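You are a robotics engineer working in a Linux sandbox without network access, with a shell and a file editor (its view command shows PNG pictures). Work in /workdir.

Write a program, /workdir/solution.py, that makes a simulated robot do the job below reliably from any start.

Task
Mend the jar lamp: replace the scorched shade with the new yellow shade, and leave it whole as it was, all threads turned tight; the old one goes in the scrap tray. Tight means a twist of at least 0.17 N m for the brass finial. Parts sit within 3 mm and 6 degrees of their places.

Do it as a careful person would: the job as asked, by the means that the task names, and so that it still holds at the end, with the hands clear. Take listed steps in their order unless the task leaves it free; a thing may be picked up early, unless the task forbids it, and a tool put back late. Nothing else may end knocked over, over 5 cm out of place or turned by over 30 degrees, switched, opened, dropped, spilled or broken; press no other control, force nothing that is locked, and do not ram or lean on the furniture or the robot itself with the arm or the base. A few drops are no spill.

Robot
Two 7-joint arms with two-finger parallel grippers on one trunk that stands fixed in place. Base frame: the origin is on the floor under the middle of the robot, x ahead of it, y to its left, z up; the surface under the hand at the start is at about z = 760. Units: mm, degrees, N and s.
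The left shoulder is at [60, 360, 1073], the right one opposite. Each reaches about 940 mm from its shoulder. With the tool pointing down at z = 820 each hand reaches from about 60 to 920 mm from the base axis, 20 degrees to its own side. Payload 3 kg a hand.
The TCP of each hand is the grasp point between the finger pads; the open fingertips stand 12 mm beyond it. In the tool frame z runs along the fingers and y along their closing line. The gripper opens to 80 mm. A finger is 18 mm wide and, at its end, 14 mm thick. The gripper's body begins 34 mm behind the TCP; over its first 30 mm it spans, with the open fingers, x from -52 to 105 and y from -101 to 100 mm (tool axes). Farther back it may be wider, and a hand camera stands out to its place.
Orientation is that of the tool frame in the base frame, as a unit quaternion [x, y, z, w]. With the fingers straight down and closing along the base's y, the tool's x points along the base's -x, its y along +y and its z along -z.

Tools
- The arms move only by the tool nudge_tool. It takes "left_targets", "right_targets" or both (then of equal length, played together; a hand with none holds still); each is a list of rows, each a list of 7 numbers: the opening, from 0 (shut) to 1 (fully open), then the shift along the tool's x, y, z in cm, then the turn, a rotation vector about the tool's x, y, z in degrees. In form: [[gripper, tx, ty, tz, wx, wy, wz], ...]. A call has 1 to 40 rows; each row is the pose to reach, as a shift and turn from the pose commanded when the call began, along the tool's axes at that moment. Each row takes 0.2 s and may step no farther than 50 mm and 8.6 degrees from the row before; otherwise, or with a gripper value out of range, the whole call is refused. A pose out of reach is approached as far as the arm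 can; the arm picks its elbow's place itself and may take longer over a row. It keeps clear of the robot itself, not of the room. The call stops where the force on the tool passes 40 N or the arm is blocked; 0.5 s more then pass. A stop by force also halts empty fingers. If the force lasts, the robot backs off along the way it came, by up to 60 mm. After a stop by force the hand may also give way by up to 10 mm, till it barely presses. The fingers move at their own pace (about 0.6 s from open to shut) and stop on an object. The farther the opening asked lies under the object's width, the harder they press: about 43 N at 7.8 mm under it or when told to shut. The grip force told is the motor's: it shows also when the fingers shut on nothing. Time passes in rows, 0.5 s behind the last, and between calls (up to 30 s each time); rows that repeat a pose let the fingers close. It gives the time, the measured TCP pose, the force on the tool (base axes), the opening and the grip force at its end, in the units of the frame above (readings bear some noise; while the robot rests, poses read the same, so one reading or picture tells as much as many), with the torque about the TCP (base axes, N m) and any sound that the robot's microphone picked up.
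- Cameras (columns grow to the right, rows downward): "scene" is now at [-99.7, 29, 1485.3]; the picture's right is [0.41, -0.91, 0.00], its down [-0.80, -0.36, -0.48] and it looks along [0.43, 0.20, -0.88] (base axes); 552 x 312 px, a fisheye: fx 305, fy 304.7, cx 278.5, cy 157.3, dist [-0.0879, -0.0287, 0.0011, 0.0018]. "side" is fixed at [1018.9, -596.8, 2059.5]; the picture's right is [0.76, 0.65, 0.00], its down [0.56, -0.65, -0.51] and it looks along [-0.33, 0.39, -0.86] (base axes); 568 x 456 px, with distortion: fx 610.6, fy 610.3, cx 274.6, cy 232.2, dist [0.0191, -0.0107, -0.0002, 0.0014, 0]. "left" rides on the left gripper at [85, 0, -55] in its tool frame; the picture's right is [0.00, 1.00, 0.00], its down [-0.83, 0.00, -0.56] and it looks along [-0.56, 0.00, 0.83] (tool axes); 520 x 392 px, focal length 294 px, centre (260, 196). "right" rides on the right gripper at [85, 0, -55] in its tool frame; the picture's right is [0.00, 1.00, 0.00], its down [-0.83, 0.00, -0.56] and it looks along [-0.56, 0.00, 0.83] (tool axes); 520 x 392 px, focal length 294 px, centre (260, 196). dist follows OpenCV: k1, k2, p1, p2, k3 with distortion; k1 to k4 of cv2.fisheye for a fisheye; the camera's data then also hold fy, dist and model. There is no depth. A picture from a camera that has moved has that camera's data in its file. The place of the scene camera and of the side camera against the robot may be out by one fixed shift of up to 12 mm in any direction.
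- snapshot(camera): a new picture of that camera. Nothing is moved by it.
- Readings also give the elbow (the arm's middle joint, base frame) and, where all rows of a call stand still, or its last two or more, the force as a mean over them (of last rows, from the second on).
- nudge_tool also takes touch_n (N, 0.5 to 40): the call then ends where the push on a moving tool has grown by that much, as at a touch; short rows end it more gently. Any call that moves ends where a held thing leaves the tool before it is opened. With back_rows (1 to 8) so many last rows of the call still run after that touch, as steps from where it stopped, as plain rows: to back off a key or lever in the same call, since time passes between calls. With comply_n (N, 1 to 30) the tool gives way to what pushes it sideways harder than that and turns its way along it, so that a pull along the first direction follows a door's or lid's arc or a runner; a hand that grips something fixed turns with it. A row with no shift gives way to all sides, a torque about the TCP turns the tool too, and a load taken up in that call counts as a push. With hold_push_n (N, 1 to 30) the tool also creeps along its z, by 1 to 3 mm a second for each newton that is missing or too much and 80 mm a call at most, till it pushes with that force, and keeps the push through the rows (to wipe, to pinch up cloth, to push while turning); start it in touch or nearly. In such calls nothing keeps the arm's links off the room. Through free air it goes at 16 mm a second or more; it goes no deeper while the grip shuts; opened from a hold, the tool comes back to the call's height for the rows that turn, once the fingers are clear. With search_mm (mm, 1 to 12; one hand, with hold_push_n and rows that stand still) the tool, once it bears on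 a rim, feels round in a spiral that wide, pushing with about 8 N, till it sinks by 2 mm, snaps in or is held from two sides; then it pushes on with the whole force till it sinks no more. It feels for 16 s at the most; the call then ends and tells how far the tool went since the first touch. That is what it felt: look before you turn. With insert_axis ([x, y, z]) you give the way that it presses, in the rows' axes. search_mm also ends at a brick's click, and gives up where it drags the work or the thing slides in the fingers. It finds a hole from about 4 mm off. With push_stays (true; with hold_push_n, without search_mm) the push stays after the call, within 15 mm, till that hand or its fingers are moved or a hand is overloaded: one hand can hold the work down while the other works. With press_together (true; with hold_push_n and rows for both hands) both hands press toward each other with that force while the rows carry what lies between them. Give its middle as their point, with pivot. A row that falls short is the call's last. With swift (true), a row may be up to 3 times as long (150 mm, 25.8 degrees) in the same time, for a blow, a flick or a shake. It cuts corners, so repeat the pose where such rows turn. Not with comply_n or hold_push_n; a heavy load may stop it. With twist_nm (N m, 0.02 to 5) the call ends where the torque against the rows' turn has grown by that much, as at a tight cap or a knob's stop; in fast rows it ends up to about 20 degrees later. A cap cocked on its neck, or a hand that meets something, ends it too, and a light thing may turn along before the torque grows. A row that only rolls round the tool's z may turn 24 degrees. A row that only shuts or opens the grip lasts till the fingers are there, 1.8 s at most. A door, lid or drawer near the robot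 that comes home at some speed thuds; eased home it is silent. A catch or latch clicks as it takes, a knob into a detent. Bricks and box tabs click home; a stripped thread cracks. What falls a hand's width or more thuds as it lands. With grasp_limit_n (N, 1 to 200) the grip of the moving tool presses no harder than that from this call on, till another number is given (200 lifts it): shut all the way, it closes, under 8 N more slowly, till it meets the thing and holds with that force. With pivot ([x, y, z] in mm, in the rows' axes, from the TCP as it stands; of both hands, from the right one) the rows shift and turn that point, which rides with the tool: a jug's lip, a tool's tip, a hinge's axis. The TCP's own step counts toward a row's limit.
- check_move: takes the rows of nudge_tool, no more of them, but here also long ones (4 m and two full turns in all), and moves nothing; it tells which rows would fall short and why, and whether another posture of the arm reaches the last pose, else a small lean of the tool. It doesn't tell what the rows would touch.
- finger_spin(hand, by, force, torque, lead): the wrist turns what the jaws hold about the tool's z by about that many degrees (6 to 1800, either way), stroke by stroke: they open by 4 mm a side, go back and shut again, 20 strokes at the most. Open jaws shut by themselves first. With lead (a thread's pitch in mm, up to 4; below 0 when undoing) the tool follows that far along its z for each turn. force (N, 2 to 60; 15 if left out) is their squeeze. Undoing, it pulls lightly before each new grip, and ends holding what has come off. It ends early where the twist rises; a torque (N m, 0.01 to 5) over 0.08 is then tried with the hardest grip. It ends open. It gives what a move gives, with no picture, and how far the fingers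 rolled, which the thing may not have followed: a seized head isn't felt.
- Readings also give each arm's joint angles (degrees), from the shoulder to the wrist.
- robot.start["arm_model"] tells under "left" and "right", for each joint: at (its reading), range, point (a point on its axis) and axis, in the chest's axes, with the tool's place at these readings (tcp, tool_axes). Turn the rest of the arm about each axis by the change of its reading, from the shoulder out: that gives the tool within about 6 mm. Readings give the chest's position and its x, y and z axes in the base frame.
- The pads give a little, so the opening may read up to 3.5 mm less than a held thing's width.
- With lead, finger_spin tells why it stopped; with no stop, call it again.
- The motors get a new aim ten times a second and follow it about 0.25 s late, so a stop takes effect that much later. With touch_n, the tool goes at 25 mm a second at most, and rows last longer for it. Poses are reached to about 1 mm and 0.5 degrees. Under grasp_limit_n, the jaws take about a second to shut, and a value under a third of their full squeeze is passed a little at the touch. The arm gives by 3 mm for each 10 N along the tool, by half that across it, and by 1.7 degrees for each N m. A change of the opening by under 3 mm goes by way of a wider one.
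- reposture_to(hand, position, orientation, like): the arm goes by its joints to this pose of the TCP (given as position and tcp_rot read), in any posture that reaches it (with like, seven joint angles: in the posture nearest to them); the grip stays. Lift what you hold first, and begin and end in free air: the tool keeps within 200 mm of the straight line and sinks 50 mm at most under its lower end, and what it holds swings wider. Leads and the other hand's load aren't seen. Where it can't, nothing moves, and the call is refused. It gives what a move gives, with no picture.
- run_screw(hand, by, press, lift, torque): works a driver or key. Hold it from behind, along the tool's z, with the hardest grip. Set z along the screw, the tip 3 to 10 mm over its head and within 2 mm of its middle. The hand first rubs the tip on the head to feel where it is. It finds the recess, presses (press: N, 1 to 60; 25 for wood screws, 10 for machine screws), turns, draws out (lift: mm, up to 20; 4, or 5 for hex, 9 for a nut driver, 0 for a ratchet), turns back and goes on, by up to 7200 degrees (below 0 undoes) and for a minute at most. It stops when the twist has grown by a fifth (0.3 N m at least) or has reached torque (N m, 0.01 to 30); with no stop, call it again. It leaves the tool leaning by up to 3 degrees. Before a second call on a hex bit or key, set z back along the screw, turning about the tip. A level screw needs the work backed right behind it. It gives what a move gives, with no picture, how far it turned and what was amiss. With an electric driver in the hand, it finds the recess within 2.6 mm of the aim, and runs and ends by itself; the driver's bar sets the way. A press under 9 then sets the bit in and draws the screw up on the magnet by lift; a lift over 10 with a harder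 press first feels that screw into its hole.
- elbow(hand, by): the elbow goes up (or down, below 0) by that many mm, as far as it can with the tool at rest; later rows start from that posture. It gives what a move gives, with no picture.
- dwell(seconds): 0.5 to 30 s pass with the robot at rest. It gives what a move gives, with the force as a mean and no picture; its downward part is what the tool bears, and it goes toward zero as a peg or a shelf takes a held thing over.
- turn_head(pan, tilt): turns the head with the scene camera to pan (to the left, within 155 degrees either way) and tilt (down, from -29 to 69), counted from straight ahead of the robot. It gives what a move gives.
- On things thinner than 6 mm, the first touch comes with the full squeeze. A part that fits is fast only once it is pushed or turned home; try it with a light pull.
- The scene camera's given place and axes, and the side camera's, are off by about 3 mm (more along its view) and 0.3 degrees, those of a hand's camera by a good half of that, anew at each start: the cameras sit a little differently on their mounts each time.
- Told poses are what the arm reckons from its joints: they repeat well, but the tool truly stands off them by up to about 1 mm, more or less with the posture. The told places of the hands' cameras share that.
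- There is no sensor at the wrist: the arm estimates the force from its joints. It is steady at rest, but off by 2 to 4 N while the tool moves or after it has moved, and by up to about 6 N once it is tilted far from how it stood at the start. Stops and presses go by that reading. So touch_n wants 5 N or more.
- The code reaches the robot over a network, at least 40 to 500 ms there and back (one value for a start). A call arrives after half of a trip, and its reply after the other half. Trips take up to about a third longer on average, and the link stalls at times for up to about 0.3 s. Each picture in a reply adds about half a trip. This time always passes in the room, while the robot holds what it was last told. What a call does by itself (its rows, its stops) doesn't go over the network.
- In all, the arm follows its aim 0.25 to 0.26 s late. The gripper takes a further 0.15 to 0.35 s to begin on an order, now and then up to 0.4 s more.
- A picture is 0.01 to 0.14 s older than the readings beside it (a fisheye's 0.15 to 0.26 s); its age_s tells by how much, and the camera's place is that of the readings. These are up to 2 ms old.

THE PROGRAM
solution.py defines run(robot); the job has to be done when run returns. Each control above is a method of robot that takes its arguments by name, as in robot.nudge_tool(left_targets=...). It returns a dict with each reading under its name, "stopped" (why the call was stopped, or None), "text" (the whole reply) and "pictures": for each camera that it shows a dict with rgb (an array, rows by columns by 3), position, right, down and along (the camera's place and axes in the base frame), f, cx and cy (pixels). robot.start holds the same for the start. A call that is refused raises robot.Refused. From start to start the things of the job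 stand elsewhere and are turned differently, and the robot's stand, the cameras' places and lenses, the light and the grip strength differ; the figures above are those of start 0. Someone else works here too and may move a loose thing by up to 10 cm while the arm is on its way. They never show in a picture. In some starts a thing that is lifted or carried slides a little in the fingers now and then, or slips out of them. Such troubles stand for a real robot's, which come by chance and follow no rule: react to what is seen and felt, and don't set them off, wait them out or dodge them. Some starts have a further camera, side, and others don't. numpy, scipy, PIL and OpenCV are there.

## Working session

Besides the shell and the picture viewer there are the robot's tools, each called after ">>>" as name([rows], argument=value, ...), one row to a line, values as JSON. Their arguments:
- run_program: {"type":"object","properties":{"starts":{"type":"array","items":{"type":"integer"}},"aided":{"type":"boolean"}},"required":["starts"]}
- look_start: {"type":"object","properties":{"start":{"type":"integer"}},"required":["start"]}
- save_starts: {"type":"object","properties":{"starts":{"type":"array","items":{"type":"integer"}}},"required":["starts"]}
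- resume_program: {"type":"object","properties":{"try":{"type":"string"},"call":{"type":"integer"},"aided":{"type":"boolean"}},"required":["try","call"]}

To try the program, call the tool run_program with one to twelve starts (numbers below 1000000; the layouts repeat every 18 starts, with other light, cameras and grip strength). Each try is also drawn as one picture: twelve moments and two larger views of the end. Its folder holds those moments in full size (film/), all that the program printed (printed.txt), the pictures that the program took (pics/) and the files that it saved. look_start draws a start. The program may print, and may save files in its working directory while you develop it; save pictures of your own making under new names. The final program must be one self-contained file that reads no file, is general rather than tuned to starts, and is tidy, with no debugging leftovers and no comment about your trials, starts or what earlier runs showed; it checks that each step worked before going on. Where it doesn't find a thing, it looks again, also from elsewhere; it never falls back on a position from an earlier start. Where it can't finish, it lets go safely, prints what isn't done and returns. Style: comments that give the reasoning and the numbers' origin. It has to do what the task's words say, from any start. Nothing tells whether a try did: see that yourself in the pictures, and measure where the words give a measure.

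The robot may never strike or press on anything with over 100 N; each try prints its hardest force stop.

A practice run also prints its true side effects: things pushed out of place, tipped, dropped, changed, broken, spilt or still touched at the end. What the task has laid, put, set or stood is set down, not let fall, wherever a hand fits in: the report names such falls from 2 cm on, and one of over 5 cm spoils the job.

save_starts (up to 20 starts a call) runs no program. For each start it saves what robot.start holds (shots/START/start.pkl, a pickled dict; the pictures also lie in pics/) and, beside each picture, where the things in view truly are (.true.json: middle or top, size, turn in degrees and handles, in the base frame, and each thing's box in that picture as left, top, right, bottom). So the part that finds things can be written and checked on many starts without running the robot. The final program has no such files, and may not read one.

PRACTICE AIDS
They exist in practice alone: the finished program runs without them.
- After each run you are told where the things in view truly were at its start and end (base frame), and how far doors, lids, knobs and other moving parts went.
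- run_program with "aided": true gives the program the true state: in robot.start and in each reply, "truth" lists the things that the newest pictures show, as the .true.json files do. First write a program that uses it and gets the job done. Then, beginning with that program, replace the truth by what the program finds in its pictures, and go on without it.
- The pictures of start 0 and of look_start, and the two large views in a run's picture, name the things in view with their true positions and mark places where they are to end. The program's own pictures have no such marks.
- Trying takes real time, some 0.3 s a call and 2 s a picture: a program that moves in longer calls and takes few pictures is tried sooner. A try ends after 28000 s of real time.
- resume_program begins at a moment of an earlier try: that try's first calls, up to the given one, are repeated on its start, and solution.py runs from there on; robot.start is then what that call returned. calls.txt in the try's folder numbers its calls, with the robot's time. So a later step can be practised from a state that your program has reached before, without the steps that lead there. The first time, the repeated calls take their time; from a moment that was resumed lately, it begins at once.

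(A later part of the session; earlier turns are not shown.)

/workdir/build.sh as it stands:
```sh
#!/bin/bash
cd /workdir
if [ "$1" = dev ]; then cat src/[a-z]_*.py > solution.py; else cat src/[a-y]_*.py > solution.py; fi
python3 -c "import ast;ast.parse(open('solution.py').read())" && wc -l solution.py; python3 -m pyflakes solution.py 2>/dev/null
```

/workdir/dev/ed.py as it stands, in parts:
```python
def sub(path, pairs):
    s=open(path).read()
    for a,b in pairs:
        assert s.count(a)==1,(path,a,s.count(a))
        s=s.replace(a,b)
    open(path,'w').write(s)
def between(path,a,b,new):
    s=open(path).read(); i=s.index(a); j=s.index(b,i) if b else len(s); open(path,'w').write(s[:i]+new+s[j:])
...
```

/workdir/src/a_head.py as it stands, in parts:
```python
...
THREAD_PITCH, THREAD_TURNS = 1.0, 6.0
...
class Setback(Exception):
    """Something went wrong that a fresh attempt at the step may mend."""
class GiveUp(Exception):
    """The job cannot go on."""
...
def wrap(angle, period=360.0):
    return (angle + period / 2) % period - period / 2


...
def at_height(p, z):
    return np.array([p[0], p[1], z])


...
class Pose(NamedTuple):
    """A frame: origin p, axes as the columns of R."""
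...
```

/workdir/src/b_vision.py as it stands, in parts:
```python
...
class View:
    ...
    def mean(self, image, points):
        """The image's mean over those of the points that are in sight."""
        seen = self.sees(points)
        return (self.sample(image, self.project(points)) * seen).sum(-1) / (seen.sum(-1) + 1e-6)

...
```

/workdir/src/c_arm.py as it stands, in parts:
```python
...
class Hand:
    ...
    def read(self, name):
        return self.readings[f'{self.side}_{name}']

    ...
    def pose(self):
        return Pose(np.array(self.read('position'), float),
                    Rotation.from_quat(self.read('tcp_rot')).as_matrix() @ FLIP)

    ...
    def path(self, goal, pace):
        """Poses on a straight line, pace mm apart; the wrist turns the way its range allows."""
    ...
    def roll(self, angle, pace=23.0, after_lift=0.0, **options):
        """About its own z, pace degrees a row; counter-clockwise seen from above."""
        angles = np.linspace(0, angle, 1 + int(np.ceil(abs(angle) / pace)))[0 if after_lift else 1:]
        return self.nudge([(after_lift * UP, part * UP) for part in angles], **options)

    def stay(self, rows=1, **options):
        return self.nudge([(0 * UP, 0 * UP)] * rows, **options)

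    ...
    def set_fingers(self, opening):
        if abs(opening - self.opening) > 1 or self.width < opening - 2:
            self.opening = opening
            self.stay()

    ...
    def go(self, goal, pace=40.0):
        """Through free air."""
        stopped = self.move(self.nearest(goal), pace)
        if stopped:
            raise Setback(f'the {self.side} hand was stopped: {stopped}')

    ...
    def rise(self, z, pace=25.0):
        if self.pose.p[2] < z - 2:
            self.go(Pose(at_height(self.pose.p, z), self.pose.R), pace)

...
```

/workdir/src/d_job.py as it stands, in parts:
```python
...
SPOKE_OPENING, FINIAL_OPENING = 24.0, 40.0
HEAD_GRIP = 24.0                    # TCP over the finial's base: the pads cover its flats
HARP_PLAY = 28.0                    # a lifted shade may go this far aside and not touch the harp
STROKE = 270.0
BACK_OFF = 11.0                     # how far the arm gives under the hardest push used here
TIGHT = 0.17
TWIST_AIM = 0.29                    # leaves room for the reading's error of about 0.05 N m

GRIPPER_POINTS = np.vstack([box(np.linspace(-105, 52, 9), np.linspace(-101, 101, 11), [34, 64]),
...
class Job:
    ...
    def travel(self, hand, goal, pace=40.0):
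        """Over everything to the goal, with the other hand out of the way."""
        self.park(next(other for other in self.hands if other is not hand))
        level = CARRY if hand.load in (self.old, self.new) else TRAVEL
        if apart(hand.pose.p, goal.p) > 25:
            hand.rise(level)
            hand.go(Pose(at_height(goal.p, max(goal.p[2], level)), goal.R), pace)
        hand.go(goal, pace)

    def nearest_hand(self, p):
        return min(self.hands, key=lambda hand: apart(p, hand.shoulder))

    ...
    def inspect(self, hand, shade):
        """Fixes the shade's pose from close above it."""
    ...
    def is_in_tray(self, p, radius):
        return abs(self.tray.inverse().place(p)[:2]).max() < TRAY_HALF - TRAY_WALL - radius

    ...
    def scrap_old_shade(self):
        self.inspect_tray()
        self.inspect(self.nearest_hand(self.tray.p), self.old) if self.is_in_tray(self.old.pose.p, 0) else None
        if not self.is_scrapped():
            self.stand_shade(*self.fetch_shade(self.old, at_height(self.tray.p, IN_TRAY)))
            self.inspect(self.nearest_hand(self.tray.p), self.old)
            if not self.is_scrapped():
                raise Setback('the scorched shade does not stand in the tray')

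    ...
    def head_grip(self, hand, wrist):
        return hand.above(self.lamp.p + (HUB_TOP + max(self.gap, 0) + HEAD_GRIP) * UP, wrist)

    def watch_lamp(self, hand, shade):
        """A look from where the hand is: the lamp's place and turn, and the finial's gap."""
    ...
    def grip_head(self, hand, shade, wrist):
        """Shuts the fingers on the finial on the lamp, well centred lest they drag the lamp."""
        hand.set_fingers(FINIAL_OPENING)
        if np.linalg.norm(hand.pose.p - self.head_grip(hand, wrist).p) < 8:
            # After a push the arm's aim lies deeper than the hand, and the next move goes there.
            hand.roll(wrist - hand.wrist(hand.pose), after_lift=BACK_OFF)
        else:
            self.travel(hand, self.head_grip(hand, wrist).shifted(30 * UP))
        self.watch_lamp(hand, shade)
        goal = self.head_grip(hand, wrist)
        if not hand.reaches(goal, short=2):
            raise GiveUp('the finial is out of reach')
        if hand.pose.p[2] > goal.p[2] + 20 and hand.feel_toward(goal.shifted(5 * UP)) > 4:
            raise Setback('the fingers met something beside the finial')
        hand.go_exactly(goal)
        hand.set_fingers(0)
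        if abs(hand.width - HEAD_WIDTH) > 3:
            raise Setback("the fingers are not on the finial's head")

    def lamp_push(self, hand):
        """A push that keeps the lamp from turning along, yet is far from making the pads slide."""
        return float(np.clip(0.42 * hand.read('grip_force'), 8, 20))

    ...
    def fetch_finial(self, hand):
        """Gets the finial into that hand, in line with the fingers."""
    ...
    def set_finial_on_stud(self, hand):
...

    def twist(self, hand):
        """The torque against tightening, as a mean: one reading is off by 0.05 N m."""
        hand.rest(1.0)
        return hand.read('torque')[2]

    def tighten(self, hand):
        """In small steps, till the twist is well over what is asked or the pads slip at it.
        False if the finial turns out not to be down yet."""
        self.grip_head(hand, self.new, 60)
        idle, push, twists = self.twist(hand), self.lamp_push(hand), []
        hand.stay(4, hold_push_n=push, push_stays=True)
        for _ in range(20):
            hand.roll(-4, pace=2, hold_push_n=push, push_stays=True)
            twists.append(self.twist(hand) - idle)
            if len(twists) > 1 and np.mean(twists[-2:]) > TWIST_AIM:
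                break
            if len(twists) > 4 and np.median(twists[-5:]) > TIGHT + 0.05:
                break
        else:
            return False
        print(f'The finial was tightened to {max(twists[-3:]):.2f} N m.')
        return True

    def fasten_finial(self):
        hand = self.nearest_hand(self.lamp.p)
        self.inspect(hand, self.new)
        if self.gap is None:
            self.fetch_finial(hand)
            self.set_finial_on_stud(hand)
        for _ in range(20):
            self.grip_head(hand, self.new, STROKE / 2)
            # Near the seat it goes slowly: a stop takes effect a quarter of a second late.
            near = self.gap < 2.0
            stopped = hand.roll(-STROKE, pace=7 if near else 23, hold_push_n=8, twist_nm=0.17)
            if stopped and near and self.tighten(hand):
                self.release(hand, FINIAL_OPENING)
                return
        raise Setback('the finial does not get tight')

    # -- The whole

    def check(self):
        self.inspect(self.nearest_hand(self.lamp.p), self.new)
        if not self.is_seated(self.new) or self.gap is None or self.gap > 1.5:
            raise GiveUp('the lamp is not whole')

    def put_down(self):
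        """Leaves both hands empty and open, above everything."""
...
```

View /workdir/runs/019_start4/film.png

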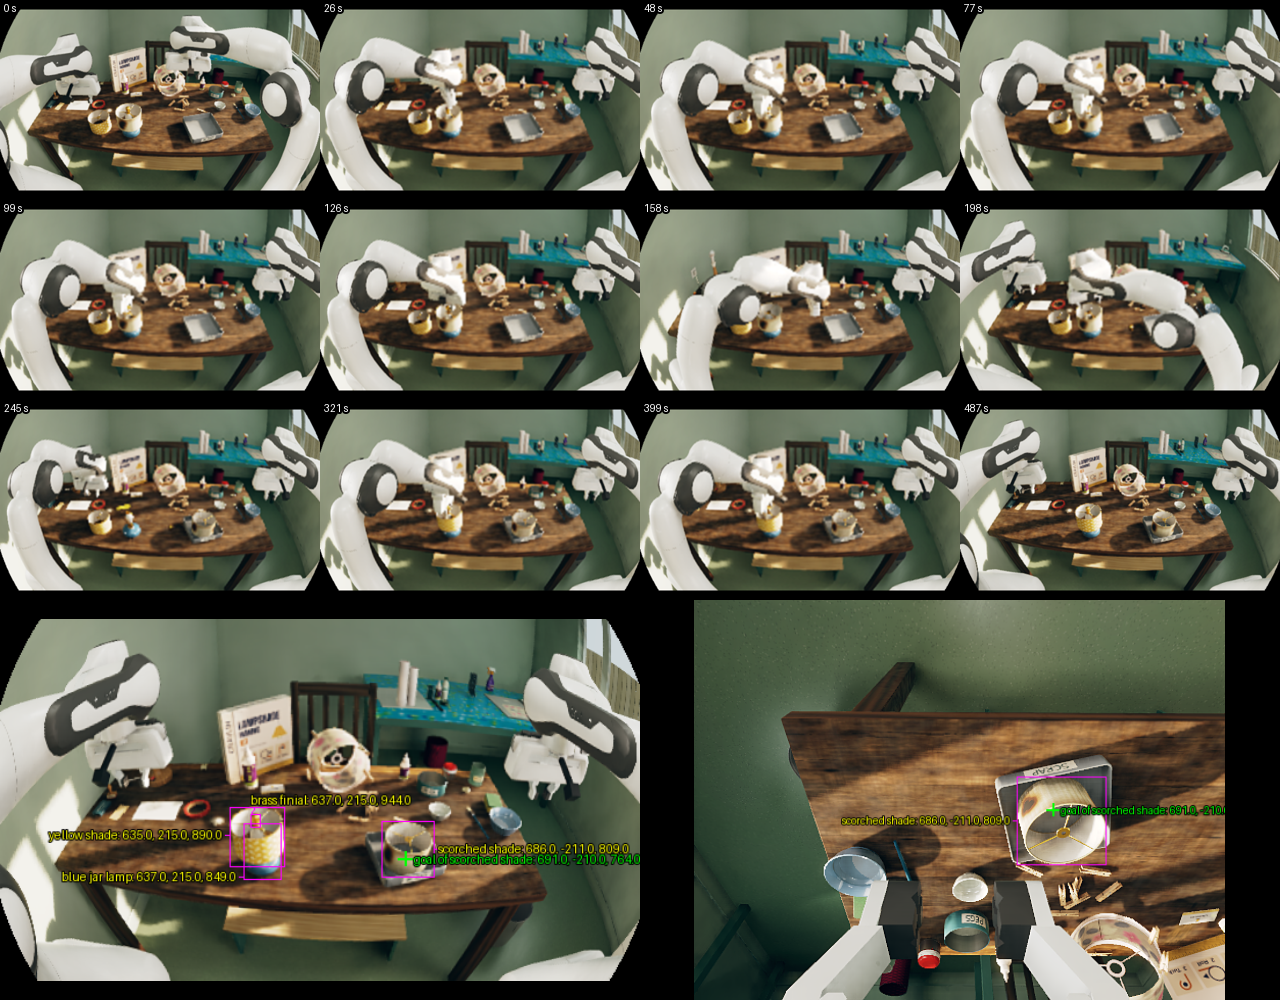

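```bash
cd /workdir && python3 - <<'E'
import glob,re,numpy as np,collections
for f in sorted(glob.glob('runs/01[6-9]_start*/log.txt')):
    st={};c=collections.Counter()
    for l in open(f):
        m=re.search(r'TRUTH (.*?) \(\[(.*?)\], (\S+), (\S+)\)',l)
        if m: st[m[1]]=(np.array(eval(m[2])),m[4]); continue
        if 'snapshot' in l and 'blue jar lamp' in st:
            for n in ('yellow shade','scorched shade'):
                if n in st and abs(st[n][0][2]-890)<2:
                    d=st[n][0][:2]-st['blue jar lamp'][0][:2]
                    if np.hypot(*d)<10: c[(n[0],round(float(np.hypot(*d)),1))]+=1
    print(f[5:18],sorted(c.items()))
E
sed -n 1,12p runs/019_start4/calls.txt | cut -c1-200; cat shots/4/*.true.json 2>/dev/null | head -c 1500; ls shots/4 shots/4/pics
```

```text
016_start0/lo [(('s', 0.0), 2)]
017_start0/lo [(('s', 0.0), 10), (('s', 1.0), 5), (('s', 1.4), 5)]
017_start12/l [(('s', 0.0), 10), (('s', 1.0), 4), (('s', 1.4), 12), (('y', 0.0), 14)]
019_start0/lo [(('s', 0.0), 12), (('s', 1.0), 7), (('s', 1.4), 2), (('y', 1.0), 13), (('y', 1.4), 11), (('y', 2.2), 2)]
019_start10/l [(('s', 0.0), 12), (('s', 1.0), 12), (('s', 1.4), 1), (('y', 0.0), 6), (('y', 1.0), 13), (('y', 1.4), 3), (('y', 2.0), 1)]
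019_start12/l [(('s', 0.0), 21), (('y', 0.0), 3), (('y', 1.0), 16), (('y', 1.4), 5), (('y', 2.0), 1)]
019_start14/l [(('s', 0.0), 12), (('s', 1.0), 9), (('y', 0.0), 10), (('y', 1.0), 4), (('y', 1.4), 8)]
019_start2/lo [(('s', 0.0), 12), (('s', 1.0), 11), (('s', 1.4), 1), (('s', 2.0), 1), (('y', 1.0), 4), (('y', 1.4), 12), (('y', 2.0), 2)]
019_start4/lo [(('s', 0.0), 15), (('s', 1.0), 11), (('y', 1.0), 10), (('y', 1.4), 6), (('y', 2.0), 1)]
1 1.8 s nudge_tool
2 2.9 s dwell
3 3.0 s snapshot
4 8.3 s nudge_tool
5 9.4 s dwell
6 9.5 s snapshot
7 13.3 s nudge_tool
8 15.5 s nudge_tool
9 16.4 s nudge_tool
10 17.5 s dwell
11 17.6 s snapshot
12 20.1 s nudge_tool
shots/4:
pics
start.pkl

shots/4/pics:
000_left.json
000_left.png
000_left.true.json
000_right.json
000_right.png
000_right.true.json
000_scene.json
000_scene.png
000_scene.true.json
000_side.json
000_side.png
000_side.true.json
```

```bash
cd /workdir && cat dev/ed.py && python3 - <<'E'
import sys; sys.path.insert(0,'dev')
from ed import *
between(J,'    def twist(self, hand):','    # -- The whole','''    def tighten(self, hand):
        """One stroke in small steps, until the finial stands fast: then the pads slide round it,
        and the push makes them slide down it as well; or else the lamp turns along.
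        Gives the twist that it stood, or None if it ran free to the end of the stroke."""
        push = dict(hold_push_n=self.lamp_push(hand), push_stays=True)
        hand.stay(4, **push)
        top, yaw, turned, twists, fast = hand.pose.p[2], self.lamp.yaw, 0, [0], False
        while not fast and turned < STROKE:
            step = 4 if twists[-1] > STIFF else 9
            hand.roll(-step, pace=3.1, **push)
            turned += step
            twists.append(hand.read('torque')[2])
            if twists[-1] > STIFF:
                self.watch_lamp(hand, self.new)
            slid = top - hand.pose.p[2] - THREAD_PITCH * turned / 360
            fast = slid > 2.2 or abs(wrap(self.lamp.yaw - yaw, 120)) > 10
        hand.stay(3, hold_push_n=2)         # lest the hand drop onto the spokes as it lets go
        if not fast:
            return None
        hand.set_fingers(FINIAL_OPENING)
        hand.rise(top + BACK_OFF)
        # Each reading is off by about 0.07 N m, anew after every move; so means are compared.
        idle = [hand.roll(-1) or hand.read('torque')[2] for _ in range(6)]
        return np.mean(twists[1:][-5:]) - np.mean(idle)

    def fasten_finial(self):
        hand = self.nearest_hand(self.lamp.p)
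        self.inspect(hand, self.new)
        if self.gap is None:
            self.fetch_finial(hand)
            self.set_finial_on_stud(hand)
        twists = []
        for _ in range(20):
            self.grip_head(hand, self.new, STROKE / 2)
            if self.gap > THREAD_PITCH * STROKE / 360 + GAP_ERROR:
                hand.roll(-STROKE, hold_push_n=8, twist_nm=0.25)
                continue
            twist = self.tighten(hand)
            if twist is not None:
                print(f'The finial stood a twist of {twist:.2f} N m.')
                twists.append(twist)
                if twist > TIGHT + 0.04 or len(twists) == 3:
                    break
        if not twists:
            raise Setback('the finial does not come down')
        if max(twists) < TIGHT:
            raise GiveUp('the finial cannot be turned any tighter')

''')
sub(J,[("TWIST_AIM = 0.29                    # leaves room for the reading's error of about 0.05 N m\n",
"STIFF = 0.1                         # a twist over this may be more than the reading's error\nGAP_ERROR = 1.7                     # seen at a slant, the hub's play on the stud passes for a gap\n"),
("self.gap is None or self.gap > 1.5:","self.gap is None or self.gap > GAP_ERROR + 1:"),
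("np.clip(0.42 * hand.read('grip_force'), 8, 20)","np.clip(0.48 * hand.read('grip_force'), 8, 19)"),
("        if np.linalg.norm(hand.pose.p - self.head_grip(hand, wrist).p) < 8:\n","        if np.linalg.norm(hand.pose.p - self.head_grip(hand, wrist).p) < 6:\n"),
("""            hand.go(Pose(at_height(goal.p, max(goal.p[2], level)), goal.R), pace)
        hand.go(goal, pace)
""","""            hand.go(Pose(at_height(goal.p, max(goal.p[2], level)), goal.R), pace)
        hand.rise(min(goal.p[2], level))
        hand.go(goal, pace)
"""),
("HEAD_GRIP = 24.0  ","HEAD_GRIP = 25.0  "),
("""        self.inspect(self.nearest_hand(self.tray.p), self.old) if self.is_in_tray(self.old.pose.p, 0) else None
""","""        if self.is_in_tray(self.old.pose.p, 0):
            self.inspect(self.nearest_hand(self.tray.p), self.old)
"""),
])
E
./build.sh dev
```

```text
def sub(path, pairs):
    s=open(path).read()
    for a,b in pairs:
        assert s.count(a)==1,(path,a,s.count(a))
        s=s.replace(a,b)
    open(path,'w').write(s)
def between(path,a,b,new):
    s=open(path).read(); i=s.index(a); j=s.index(b,i) if b else len(s); open(path,'w').write(s[:i]+new+s[j:])
A,V,H,J=('/workdir/src/'+n for n in ('a_head.py','b_vision.py','c_arm.py','d_job.py'))
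1540 solution.py
```

>>> run_program(starts=[1,3,5,6,7,8,9,11,13,15,16,17], aided=true)

```text
start 1: the program ran to its end; ended at 562 s after 416 calls; force stops 0; side effects: none; picture: runs/020_start1/film.png
truly, at the start (base frame, mm): blue jar lamp middle [638.0, -61.0, 849.0], turned -84.0 degrees; yellow shade middle [540.0, 153.0, 805.0], turned 142.0 degrees; brass finial middle [638.0, -61.0, 944.0], turned -84.0 degrees; scorched shade middle [638.0, -61.0, 890.0], turned -84.0 degrees; scrap tray top [545.0, -354.0, 764.0], turned -99.0 degrees; scrap tray middle [545.0, -354.0, 780.0], turned -99.0 degrees; tucking tool middle [786.0, 219.0, 765.0], turned -65.0 degrees; clothes peg middle [764.0, -330.0, 765.0], turned 60.0 degrees; peg lever middle [771.0, -330.0, 765.0], turned to -0.0 degrees (shut 0.0, open 15.0)
truly, at the end (base frame, mm): blue jar lamp middle [638.0, -59.0, 849.0], turned -85.0 degrees; yellow shade middle [638.0, -61.0, 890.0], turned 25.0 degrees; brass finial middle [638.0, -59.0, 944.0], turned 143.0 degrees; scorched shade middle [546.0, -355.0, 809.0], turned -45.0 degrees; scrap tray top [545.0, -354.0, 764.0], turned -99.0 degrees
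truly, parts that move: peg lever turns from 0 (shut) to 15 (open) degrees: -0 at the start, -0 to 7.3 on the way, 7.3 at the end; peg lever turns from 0 (shut) to 15 (open) degrees: 7.3 at the start, 7.3 to 7.3 on the way, 7.3 at the end; peg lever turns from 0 (shut) to 15 (open) degrees: -0 at the start, -0 to -0 on the way, -0 at the end; peg lever turns from 0 (shut) to 15 (open) degrees: 7.3 at the start, 7.3 to 7.3 on the way, 7.3 at the end; peg lever turns from 0 (shut) to 15 (open) degrees: -0 at the start, -0 to -0 on the way, -0 at the end; peg lever turns from 0 (shut) to 15 (open) degrees: -0 at the start, -0 to -0 on the way, -0 at the end; peg lever turns from 0 (shut) to 15 (open) degrees: 7.3 at the start, 7.3 to 7.3 on the way, 7.3 at the end; peg lever turns from 0 (shut) to 15 (open) degrees: -0 at the start, -0 to -0 on the way, -0 at the end
Done: find the lamp, the yellow shade and the tray.
Done: take the finial off.
Done: put the scorched shade in the tray.
Done: seat the yellow shade on the lamp.
The finial stood a twist of 0.19 N m.
The finial stood a twist of 0.38 N m.
Done: screw the finial on tight.
Done: check the lamp.
calls 416 views 58 t 562.0

start 3: the program ran to its end; ended at 388 s after 288 calls; force stops 0; side effects: none; picture: runs/020_start3/film.png
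truly, at the start (base frame, mm): blue jar lamp middle [505.0, 131.0, 849.0], turned -95.0 degrees; yellow shade middle [607.0, 375.0, 805.0], turned -32.0 degrees; brass finial middle [505.0, 131.0, 944.0], turned -95.0 degrees; scorched shade middle [505.0, 131.0, 890.0], turned -95.0 degrees; scrap tray top [575.0, -190.0, 764.0], turned -113.0 degrees; clothes peg middle [907.0, 11.0, 910.0], turned 16.0 degrees; peg lever middle [912.0, 6.0, 907.0], turned to 7.3 degrees (shut 0.0, open 15.0); clothes peg middle [963.0, -141.0, 939.0], turned 26.0 degrees; peg lever middle [964.0, -135.0, 934.0], turned to 7.3 degrees (shut 0.0, open 15.0); clothes peg middle [769.0, -125.0, 765.0], turned 78.0 degrees; peg lever middle [776.0, -123.0, 765.0], turned to -0.0 degrees (shut 0.0, open 15.0); scrap tray middle [575.0, -190.0, 780.0], turned -113.0 degrees; peg lever middle [908.0, 16.0, 847.0], turned to 7.3 degrees (shut 0.0, open 15.0); clothes peg middle [903.0, 22.0, 846.0], turned 19.0 degrees; front fabric margin middle [952.0, -69.0, 860.0], its own corners [[934.0, 5.0, 797.0], [936.0, 1.0, 794.0], [919.0, -5.0, 793.0], [917.0, -1.0, 796.0]], 37% lying open; clothes peg middle [840.0, -161.0, 774.0], turned 22.0 degrees
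truly, at the end (base frame, mm): blue jar lamp middle [504.0, 131.0, 849.0], turned -94.0 degrees; yellow shade middle [504.0, 132.0, 890.0], turned 143.0 degrees; brass finial middle [735.0, 150.0, 777.0], turned -171.0 degrees; scorched shade middle [576.0, -191.0, 809.0], turned -150.0 degrees; scrap tray top [575.0, -190.0, 764.0], turned -113.0 degrees
truly, parts that move: peg lever turns from 0 (shut) to 15 (open) degrees: 7.3 at the start, 7.3 to 7.3 on the way, 7.3 at the end; peg lever turns from 0 (shut) to 15 (open) degrees: 7.3 at the start, 7.3 to 7.3 on the way, 7.3 at the end; peg lever turns from 0 (shut) to 15 (open) degrees: -0 at the start, -0 to -0 on the way, -0 at the end; peg lever turns from 0 (shut) to 15 (open) degrees: 7.3 at the start, 7.3 to 7.3 on the way, 7.3 at the end; peg lever turns from 0 (shut) to 15 (open) degrees: -0 at the start, -0 to -0 on the way, -0 at the end; peg lever turns from 0 (shut) to 15 (open) degrees: -0 at the start, -0 to -0 on the way, -0 at the end; peg lever turns from 0 (shut) to 15 (open) degrees: -0 at the start, -0 to -0 on the way, -0 at the end; peg lever turns from 0 (shut) to 15 (open) degrees: -0 at the start, -0 to -0 on the way, -0 at the end
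Done: find the lamp, the yellow shade and the tray.
Done: take the finial off.
Done: put the scorched shade in the tray.
Done: seat the yellow shade on the lamp.
Setback: the finial has been moved.
Setback: the finial has been moved.
Setback: the finial has been moved.
Setback: the finial has been moved.
Setback: the finial has been moved.
Setback: the finial has been moved.
Stopped, as the finial has been moved. Not done: screw the finial on tight; check the lamp.
calls 288 views 54 t 388.4

start 5: the program ran to its end; ended at 785 s after 685 calls; force stops 0; side effects: none; picture: runs/020_start5/film.png
truly, at the start (base frame, mm): blue jar lamp middle [631.0, 14.0, 849.0], turned -109.0 degrees; yellow shade middle [584.0, 277.0, 805.0], turned 73.0 degrees; brass finial middle [631.0, 14.0, 944.0], turned -109.0 degrees; scorched shade middle [631.0, 14.0, 890.0], turned -109.0 degrees; scrap tray top [604.0, -232.0, 764.0], turned -168.0 degrees; scrap tray middle [604.0, -232.0, 780.0], turned -168.0 degrees; clothes peg middle [907.0, -139.0, 910.0], turned 16.0 degrees; peg lever middle [912.0, -144.0, 907.0], turned to 7.3 degrees (shut 0.0, open 15.0); tucking tool middle [786.0, 118.0, 765.0], turned -65.0 degrees; double-sided tape roll middle [800.0, 320.0, 766.0], turned -90.0 degrees; nozzle cap middle [972.0, 143.0, 934.0], turned -63.0 degrees; clothes peg middle [769.0, -275.0, 765.0], turned 78.0 degrees; peg lever middle [776.0, -273.0, 765.0], turned to -0.0 degrees (shut 0.0, open 15.0); glue nozzle middle [972.0, 143.0, 919.0], turned -63.0 degrees; clothes peg middle [903.0, -129.0, 846.0], turned 19.0 degrees; peg lever middle [908.0, -135.0, 847.0], turned to 7.3 degrees (shut 0.0, open 15.0)
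truly, at the end (base frame, mm): blue jar lamp middle [639.0, 13.0, 849.0], turned -117.0 degrees; yellow shade middle [638.0, 13.0, 890.0], turned 121.0 degrees; brass finial middle [639.0, 13.0, 944.0], turned 120.0 degrees; scorched shade middle [605.0, -234.0, 809.0], turned -150.0 degrees; scrap tray top [604.0, -232.0, 764.0], turned -168.0 degrees
truly, parts that move: peg lever turns from 0 (shut) to 15 (open) degrees: 7.3 at the start, 7.3 to 7.3 on the way, 7.3 at the end; peg lever turns from 0 (shut) to 15 (open) degrees: -0 at the start, -0 to -0 on the way, -0 at the end; peg lever turns from 0 (shut) to 15 (open) degrees: 7.3 at the start, 7.3 to 7.3 on the way, 7.3 at the end; peg lever turns from 0 (shut) to 15 (open) degrees: -0 at the start, -0 to -0 on the way, -0 at the end; peg lever turns from 0 (shut) to 15 (open) degrees: -0 at the start, -0 to -0 on the way, -0 at the end; peg lever turns from 0 (shut) to 15 (open) degrees: -0 at the start, -0 to -0 on the way, -0 at the end; peg lever turns from 0 (shut) to 15 (open) degrees: -0 at the start, -0 to -0 on the way, -0 at the end; lamp switch turns from -11 (shut) to 11 (open) degrees: -11 at the start, -11 to -11 on the way, -11 at the end
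Done: find the lamp, the yellow shade and the tray.
Done: take the finial off.
Done: put the scorched shade in the tray.
Done: seat the yellow shade on the lamp.
The finial stood a twist of 0.39 N m.
Done: screw the finial on tight.
Done: check the lamp.
calls 685 views 172 t 785.1

start 6: the program ran to its end; ended at 745 s after 533 calls; force stops 0; side effects: none; picture: runs/020_start6/film.png
truly, at the start (base frame, mm): blue jar lamp middle [583.0, 39.0, 849.0], turned -164.0 degrees; yellow shade middle [546.0, 240.0, 805.0], turned -119.0 degrees; brass finial middle [583.0, 39.0, 944.0], turned -164.0 degrees; scorched shade middle [583.0, 39.0, 890.0], turned -164.0 degrees; scrap tray top [592.0, -289.0, 764.0], turned -71.0 degrees
truly, at the end (base frame, mm): blue jar lamp middle [592.0, 35.0, 849.0], turned -169.0 degrees; yellow shade middle [592.0, 35.0, 890.0], turned -174.0 degrees; brass finial middle [592.0, 35.0, 944.0], turned 34.0 degrees; scorched shade middle [587.0, -289.0, 809.0], turned 90.0 degrees; scrap tray top [592.0, -289.0, 764.0], turned -71.0 degrees
truly, parts that move: peg lever turns from 0 (shut) to 15 (open) degrees: 7.3 at the start, 7.3 to 7.3 on the way, 7.3 at the end; peg lever turns from 0 (shut) to 15 (open) degrees: 7.3 at the start, 7.3 to 7.3 on the way, 7.3 at the end; peg lever turns from 0 (shut) to 15 (open) degrees: -0 at the start, -0 to -0 on the way, -0 at the end; peg lever turns from 0 (shut) to 15 (open) degrees: -0 at the start, -0 to -0 on the way, -0 at the end; peg lever turns from 0 (shut) to 15 (open) degrees: -0 at the start, -0 to -0 on the way, -0 at the end; peg lever turns from 0 (shut) to 15 (open) degrees: 7.3 at the start, 7.3 to 7.3 on the way, 7.3 at the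 end; peg lever turns from 0 (shut) to 15 (open) degrees: -0 at the start, -0 to -0 on the way, -0 at the end; peg lever turns from 0 (shut) to 15 (open) degrees: -0 at the start, -0 to -0 on the way, -0 at the end
Done: find the lamp, the yellow shade and the tray.
Setback: the finial has left the fingers.
Setback: the left hand was stopped: stopped in row 1 (left hand): the held thing left the tool; the commanded pose is now the measured one.
Done: take the finial off.
Done: put the scorched shade in the tray.
Done: seat the yellow shade on the lamp.
The finial stood a twist of 0.27 N m.
Done: screw the finial on tight.
Done: check the lamp.
calls 533 views 87 t 744.8

start 7: the program ran to its end; ended at 673 s after 443 calls; force stops 0; side effects: none; picture: runs/020_start7/film.png
truly, at the start (base frame, mm): blue jar lamp middle [586.0, -64.0, 849.0], turned -143.0 degrees; yellow shade middle [618.0, 161.0, 805.0], turned -169.0 degrees; brass finial middle [586.0, -64.0, 944.0], turned -143.0 degrees; scorched shade middle [586.0, -64.0, 890.0], turned -143.0 degrees; scrap tray top [612.0, -307.0, 764.0], turned -86.0 degrees; scrap tray middle [612.0, -307.0, 780.0], turned -86.0 degrees
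truly, at the end (base frame, mm): blue jar lamp middle [592.0, -65.0, 849.0], turned -148.0 degrees; yellow shade middle [593.0, -66.0, 890.0], turned 91.0 degrees; brass finial middle [592.0, -65.0, 944.0], turned 99.0 degrees; scorched shade middle [613.0, -309.0, 809.0], turned -150.0 degrees; scrap tray top [612.0, -307.0, 764.0], turned -86.0 degrees
truly, parts that move: peg lever turns from 0 (shut) to 15 (open) degrees: -0 at the start, -0 to -0 on the way, -0 at the end; peg lever turns from 0 (shut) to 15 (open) degrees: 7.3 at the start, 7.3 to 7.3 on the way, 7.3 at the end; peg lever turns from 0 (shut) to 15 (open) degrees: 7.3 at the start, 7.3 to 7.3 on the way, 7.3 at the end; peg lever turns from 0 (shut) to 15 (open) degrees: -0 at the start, -0 to -0 on the way, -0 at the end; peg lever turns from 0 (shut) to 15 (open) degrees: -0 at the start, -0 to -0 on the way, -0 at the end; peg lever turns from 0 (shut) to 15 (open) degrees: -0 at the start, -0 to -0 on the way, -0 at the end; peg lever turns from 0 (shut) to 15 (open) degrees: -0 at the start, -0 to -0 on the way, -0 at the end; peg lever turns from 0 (shut) to 15 (open) degrees: -0 at the start, -0 to -0 on the way, -0 at the end
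Done: find the lamp, the yellow shade and the tray.
Done: take the finial off.
Done: put the scorched shade in the tray.
Done: seat the yellow shade on the lamp.
The finial stood a twist of 0.46 N m.
Done: screw the finial on tight.
Done: check the lamp.
calls 443 views 79 t 672.9

start 8: the program ran to its end; ended at 589 s after 387 calls; force stops 0; side effects: none; picture: runs/020_start8/film.png
truly, at the start (base frame, mm): blue jar lamp middle [696.0, -86.0, 849.0], turned -67.0 degrees; yellow shade middle [629.0, 116.0, 805.0], turned 24.0 degrees; brass finial middle [696.0, -86.0, 944.0], turned -67.0 degrees; scorched shade middle [696.0, -86.0, 890.0], turned -67.0 degrees; scrap tray top [669.0, -391.0, 764.0], turned -70.0 degrees; scrap tray middle [669.0, -391.0, 780.0], turned -70.0 degrees
truly, at the end (base frame, mm): blue jar lamp middle [700.0, -85.0, 849.0], turned -70.0 degrees; yellow shade middle [701.0, -86.0, 890.0], turned -73.0 degrees; brass finial middle [700.0, -85.0, 944.0], turned -15.0 degrees; scorched shade middle [671.0, -392.0, 809.0], turned -45.0 degrees; scrap tray top [669.0, -391.0, 764.0], turned -70.0 degrees
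truly, parts that move: peg lever turns from 0 (shut) to 15 (open) degrees: -0 at the start, -0 to -0 on the way, -0 at the end; peg lever turns from 0 (shut) to 15 (open) degrees: 7.3 at the start, 7.3 to 7.3 on the way, 7.3 at the end; peg lever turns from 0 (shut) to 15 (open) degrees: -0 at the start, -0 to -0 on the way, -0 at the end; peg lever turns from 0 (shut) to 15 (open) degrees: 7.3 at the start, 7.3 to 7.3 on the way, 7.3 at the end; peg lever turns from 0 (shut) to 15 (open) degrees: -0 at the start, -0 to -0 on the way, -0 at the end; peg lever turns from 0 (shut) to 15 (open) degrees: -0 at the start, -0 to -0 on the way, -0 at the end; peg lever turns from 0 (shut) to 15 (open) degrees: -0 at the start, -0 to -0 on the way, -0 at the end; peg lever turns from 0 (shut) to 15 (open) degrees: -0 at the start, -0 to -0 on the way, -0 at the end
Done: find the lamp, the yellow shade and the tray.
Done: take the finial off.
Done: put the scorched shade in the tray.
Done: seat the yellow shade on the lamp.
The finial stood a twist of 0.37 N m.
Done: screw the finial on tight.
Done: check the lamp.
calls 387 views 54 t 588.6

start 9: the program ran to its end; ended at 747 s after 481 calls; force stops 0; side effects: none; picture: runs/020_start9/film.png
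truly, at the start (base frame, mm): blue jar lamp middle [573.0, 141.0, 849.0], turned -101.0 degrees; yellow shade middle [569.0, 339.0, 805.0], turned -168.0 degrees; brass finial middle [573.0, 141.0, 944.0], turned -101.0 degrees; scorched shade middle [573.0, 141.0, 890.0], turned -101.0 degrees; scrap tray top [539.0, -321.0, 764.0], turned -121.0 degrees; clothes peg middle [857.0, 11.0, 910.0], turned 16.0 degrees; peg lever middle [862.0, 6.0, 907.0], turned to 7.3 degrees (shut 0.0, open 15.0); scrap tray middle [539.0, -321.0, 780.0], turned -121.0 degrees; clothes peg middle [719.0, -125.0, 765.0], turned 78.0 degrees; clothes peg middle [912.0, -141.0, 939.0], turned 26.0 degrees; peg lever middle [726.0, -123.0, 765.0], turned to -0.0 degrees (shut 0.0, open 15.0); peg lever middle [913.0, -135.0, 934.0], turned to 7.3 degrees (shut 0.0, open 15.0)
truly, at the end (base frame, mm): blue jar lamp middle [573.0, 141.0, 849.0], turned -102.0 degrees; yellow shade middle [572.0, 142.0, 890.0], turned 137.0 degrees; brass finial middle [573.0, 141.0, 944.0], turned -115.0 degrees; scorched shade middle [540.0, -322.0, 809.0], turned -30.0 degrees; scrap tray top [539.0, -321.0, 764.0], turned -121.0 degrees
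truly, parts that move: peg lever turns from 0 (shut) to 15 (open) degrees: 7.3 at the start, 7.3 to 7.3 on the way, 7.3 at the end; peg lever turns from 0 (shut) to 15 (open) degrees: -0 at the start, -0 to -0 on the way, -0 at the end; peg lever turns from 0 (shut) to 15 (open) degrees: 7.3 at the start, 7.3 to 7.3 on the way, 7.3 at the end; peg lever turns from 0 (shut) to 15 (open) degrees: 7.3 at the start, 7.3 to 7.3 on the way, 7.3 at the end; peg lever turns from 0 (shut) to 15 (open) degrees: -0 at the start, -0 to -0 on the way, -0 at the end; peg lever turns from 0 (shut) to 15 (open) degrees: -0 at the start, -0 to -0 on the way, -0 at the end; peg lever turns from 0 (shut) to 15 (open) degrees: -0 at the start, -0 to -0 on the way, -0 at the end; peg lever turns from 0 (shut) to 15 (open) degrees: -0 at the start, -0 to -0 on the way, -0 at the end
Done: find the lamp, the yellow shade and the tray.
Done: take the finial off.
Done: put the scorched shade in the tray.
Done: seat the yellow shade on the lamp.
The finial stood a twist of 0.29 N m.
Done: screw the finial on tight.
Done: check the lamp.
calls 481 views 80 t 746.4

start 11: the program ran to its end; ended at 387 s after 266 calls; force stops 0; side effects: none; picture: runs/020_start11/film.png
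truly, at the start (base frame, mm): blue jar lamp middle [615.0, 48.0, 849.0], turned -98.0 degrees; yellow shade middle [651.0, 369.0, 805.0], turned 132.0 degrees; brass finial middle [615.0, 48.0, 944.0], turned -98.0 degrees; scorched shade middle [615.0, 48.0, 890.0], turned -98.0 degrees; scrap tray top [651.0, -291.0, 764.0], turned -75.0 degrees; scrap tray middle [651.0, -291.0, 780.0], turned -75.0 degrees
truly, at the end (base frame, mm): blue jar lamp middle [616.0, 49.0, 849.0], turned -96.0 degrees; yellow shade middle [616.0, 49.0, 890.0], turned 23.0 degrees; brass finial middle [604.0, -124.0, 773.0], turned 108.0 degrees; scorched shade middle [648.0, -290.0, 809.0], turned -150.0 degrees; scrap tray top [651.0, -291.0, 764.0], turned -75.0 degrees
truly, parts that move: peg lever turns from 0 (shut) to 15 (open) degrees: -0 at the start, -0 to -0 on the way, -0 at the end; peg lever turns from 0 (shut) to 15 (open) degrees: 7.3 at the start, 7.3 to 7.3 on the way, 7.3 at the end; peg lever turns from 0 (shut) to 15 (open) degrees: 7.3 at the start, 7.3 to 7.3 on the way, 7.3 at the end; peg lever turns from 0 (shut) to 15 (open) degrees: -0 at the start, -0 to -0 on the way, -0 at the end; peg lever turns from 0 (shut) to 15 (open) degrees: -0 at the start, -0 to -0 on the way, -0 at the end; peg lever turns from 0 (shut) to 15 (open) degrees: -0 at the start, -0 to -0 on the way, -0 at the end; peg lever turns from 0 (shut) to 15 (open) degrees: -0 at the start, -0 to -0 on the way, -0 at the end; peg lever turns from 0 (shut) to 15 (open) degrees: -0 at the start, -0 to -0 on the way, -0 at the end
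Done: find the lamp, the yellow shade and the tray.
Done: take the finial off.
Done: put the scorched shade in the tray.
Done: seat the yellow shade on the lamp.
Setback: the finial has been moved.
Setback: the finial lies where the fingers cannot get at it.
Setback: the finial lies where the fingers cannot get at it.
Setback: the finial lies where the fingers cannot get at it.
Setback: the finial lies where the fingers cannot get at it.
Setback: the finial lies where the fingers cannot get at it.
Stopped, as the finial lies where the fingers cannot get at it. Not done: screw the finial on tight; check the lamp.
calls 266 views 50 t 386.5

start 13: the program ran to its end; ended at 615 s after 437 calls; force stops 0; side effects: none; picture: runs/020_start13/film.png
truly, at the start (base frame, mm): blue jar lamp middle [699.0, 15.0, 849.0], turned -102.0 degrees; yellow shade middle [701.0, 223.0, 805.0], turned -99.0 degrees; brass finial middle [699.0, 15.0, 944.0], turned -102.0 degrees; scorched shade middle [699.0, 15.0, 890.0], turned -102.0 degrees; scrap tray top [704.0, -462.0, 764.0], turned -102.0 degrees
truly, at the end (base frame, mm): blue jar lamp middle [709.0, 16.0, 849.0], turned -113.0 degrees; yellow shade middle [710.0, 16.0, 890.0], turned 126.0 degrees; brass finial middle [709.0, 16.0, 944.0], turned -49.0 degrees; scorched shade middle [704.0, -463.0, 809.0], turned -165.0 degrees; scrap tray top [704.0, -462.0, 764.0], turned -102.0 degrees
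truly, parts that move: peg lever turns from 0 (shut) to 15 (open) degrees: 7.3 at the start, 7.3 to 7.3 on the way, 7.3 at the end; peg lever turns from 0 (shut) to 15 (open) degrees: 7.3 at the start, 7.3 to 7.3 on the way, 7.3 at the end; peg lever turns from 0 (shut) to 15 (open) degrees: -0 at the start, -0 to -0 on the way, -0 at the end; peg lever turns from 0 (shut) to 15 (open) degrees: -0 at the start, -0 to -0 on the way, -0 at the end; peg lever turns from 0 (shut) to 15 (open) degrees: -0 at the start, -0 to 7.3 on the way, -0 at the end; peg lever turns from 0 (shut) to 15 (open) degrees: -0 at the start, -0 to -0 on the way, -0 at the end; peg lever turns from 0 (shut) to 15 (open) degrees: -0 at the start, -0 to -0 on the way, -0 at the end; peg lever turns from 0 (shut) to 15 (open) degrees: -0 at the start, -0 to -0 on the way, -0 at the end
Done: find the lamp, the yellow shade and the tray.
Done: take the finial off.
Done: put the scorched shade in the tray.
Done: seat the yellow shade on the lamp.
The finial stood a twist of 0.45 N m.
Done: screw the finial on tight.
Done: check the lamp.
calls 437 views 63 t 614.7

start 15: the program ran to its end; ended at 656 s after 384 calls; force stops 0; side effects: none; picture: runs/020_start15/film.png
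truly, at the start (base frame, mm): blue jar lamp middle [674.0, -45.0, 849.0], turned -43.0 degrees; yellow shade middle [592.0, 237.0, 805.0], turned -180.0 degrees; brass finial middle [674.0, -45.0, 944.0], turned -43.0 degrees; scorched shade middle [674.0, -45.0, 890.0], turned -43.0 degrees; scrap tray top [563.0, -306.0, 764.0], turned -76.0 degrees; nozzle cap middle [972.0, 243.0, 934.0], turned -63.0 degrees; tucking tool middle [786.0, 219.0, 765.0], turned -65.0 degrees; glue nozzle middle [972.0, 243.0, 919.0], turned -63.0 degrees
truly, at the end (base frame, mm): blue jar lamp middle [676.0, -43.0, 849.0], turned -46.0 degrees; yellow shade middle [676.0, -43.0, 890.0], turned -49.0 degrees; brass finial middle [676.0, -43.0, 944.0], turned 78.0 degrees; scorched shade middle [564.0, -306.0, 809.0], turned -30.0 degrees; scrap tray top [563.0, -306.0, 764.0], turned -76.0 degrees
truly, parts that move: peg lever turns from 0 (shut) to 15 (open) degrees: 7.3 at the start, 7.3 to 7.3 on the way, 7.3 at the end; peg lever turns from 0 (shut) to 15 (open) degrees: 7.3 at the start, 7.3 to 7.3 on the way, 7.3 at the end; peg lever turns from 0 (shut) to 15 (open) degrees: -0 at the start, -0 to -0 on the way, -0 at the end; peg lever turns from 0 (shut) to 15 (open) degrees: -0 at the start, -0 to -0 on the way, -0 at the end; peg lever turns from 0 (shut) to 15 (open) degrees: 7.3 at the start, 7.3 to 7.3 on the way, 7.3 at the end; peg lever turns from 0 (shut) to 15 (open) degrees: -0 at the start, -0 to -0 on the way, -0 at the end; peg lever turns from 0 (shut) to 15 (open) degrees: -0 at the start, -0 to -0 on the way, -0 at the end; peg lever turns from 0 (shut) to 15 (open) degrees: -0 at the start, -0 to -0 on the way, -0 at the end
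Done: find the lamp, the yellow shade and the tray.
Done: take the finial off.
Done: put the scorched shade in the tray.
Done: seat the yellow shade on the lamp.
The finial stood a twist of 0.35 N m.
Done: screw the finial on tight.
Done: check the lamp.
calls 384 views 61 t 656.1

start 16: the program ran to its end; ended at 754 s after 485 calls; force stops 0; side effects: none; picture: runs/020_start16/film.png
truly, at the start (base frame, mm): blue jar lamp middle [611.0, 44.0, 849.0], turned -29.0 degrees; yellow shade middle [642.0, 319.0, 805.0], turned 126.0 degrees; brass finial middle [611.0, 44.0, 944.0], turned -29.0 degrees; scorched shade middle [611.0, 44.0, 890.0], turned -29.0 degrees; scrap tray top [620.0, -255.0, 764.0], turned -103.0 degrees; scrap tray middle [620.0, -255.0, 780.0], turned -103.0 degrees
truly, at the end (base frame, mm): blue jar lamp middle [625.0, 43.0, 849.0], turned -42.0 degrees; yellow shade middle [626.0, 42.0, 890.0], turned 76.0 degrees; brass finial middle [625.0, 43.0, 944.0], turned 18.0 degrees; scorched shade middle [619.0, -254.0, 809.0], turned -30.0 degrees; scrap tray top [620.0, -255.0, 764.0], turned -103.0 degrees
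truly, parts that move: peg lever turns from 0 (shut) to 15 (open) degrees: 7.3 at the start, 7.3 to 7.3 on the way, 7.3 at the end; peg lever turns from 0 (shut) to 15 (open) degrees: 7.3 at the start, 7.3 to 7.3 on the way, 7.3 at the end; peg lever turns from 0 (shut) to 15 (open) degrees: -0 at the start, -0 to -0 on the way, -0 at the end; peg lever turns from 0 (shut) to 15 (open) degrees: -0 at the start, -0 to -0 on the way, -0 at the end; peg lever turns from 0 (shut) to 15 (open) degrees: -0 at the start, -0 to -0 on the way, -0 at the end; peg lever turns from 0 (shut) to 15 (open) degrees: -0 at the start, -0 to -0 on the way, -0 at the end; peg lever turns from 0 (shut) to 15 (open) degrees: -0 at the start, -0 to -0 on the way, -0 at the end; peg lever turns from 0 (shut) to 15 (open) degrees: -0 at the start, -0 to -0 on the way, -0 at the end
Done: find the lamp, the yellow shade and the tray.
Done: take the finial off.
Done: put the scorched shade in the tray.
Done: seat the yellow shade on the lamp.
The finial stood a twist of 0.30 N m.
Done: screw the finial on tight.
Done: check the lamp.
calls 485 views 80 t 753.3

start 17: the program ran to its end; ended at 605 s after 449 calls; force stops 0; side effects: none; picture: runs/020_start17/film.png
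truly, at the start (base frame, mm): blue jar lamp middle [749.0, 0.0, 849.0], turned -127.0 degrees; yellow shade middle [650.0, 354.0, 805.0], turned 141.0 degrees; brass finial middle [749.0, 0.0, 944.0], turned -127.0 degrees; scorched shade middle [749.0, 0.0, 890.0], turned -127.0 degrees; scrap tray top [748.0, -321.0, 764.0], turned -84.0 degrees
truly, at the end (base frame, mm): blue jar lamp middle [763.0, 0.0, 849.0], turned -154.0 degrees; yellow shade middle [764.0, 0.0, 890.0], turned -35.0 degrees; brass finial middle [763.0, 0.0, 944.0], turned 95.0 degrees; scorched shade middle [750.0, -320.0, 809.0], turned 75.0 degrees; scrap tray top [748.0, -321.0, 764.0], turned -84.0 degrees
truly, parts that move: peg lever turns from 0 (shut) to 15 (open) degrees: -0 at the start, -0 to -0 on the way, -0 at the end; peg lever turns from 0 (shut) to 15 (open) degrees: 7.3 at the start, 7.3 to 7.3 on the way, 7.3 at the end; peg lever turns from 0 (shut) to 15 (open) degrees: 7.3 at the start, 7.3 to 7.3 on the way, 7.3 at the end; peg lever turns from 0 (shut) to 15 (open) degrees: -0 at the start, -0 to -0 on the way, -0 at the end; peg lever turns from 0 (shut) to 15 (open) degrees: -0 at the start, -0 to -0 on the way, -0 at the end; peg lever turns from 0 (shut) to 15 (open) degrees: -0 at the start, -0 to -0 on the way, -0 at the end; peg lever turns from 0 (shut) to 15 (open) degrees: -0 at the start, -0 to -0 on the way, -0 at the end; peg lever turns from 0 (shut) to 15 (open) degrees: -0 at the start, -0 to -0 on the way, -0 at the end
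Done: find the lamp, the yellow shade and the tray.
Done: take the finial off.
Done: put the scorched shade in the tray.
Done: seat the yellow shade on the lamp.
Setback: the finial has been moved.
The finial stood a twist of 0.03 N m.
The finial stood a twist of 0.28 N m.
Done: screw the finial on tight.
Done: check the lamp.
calls 449 views 66 t 605.4
```

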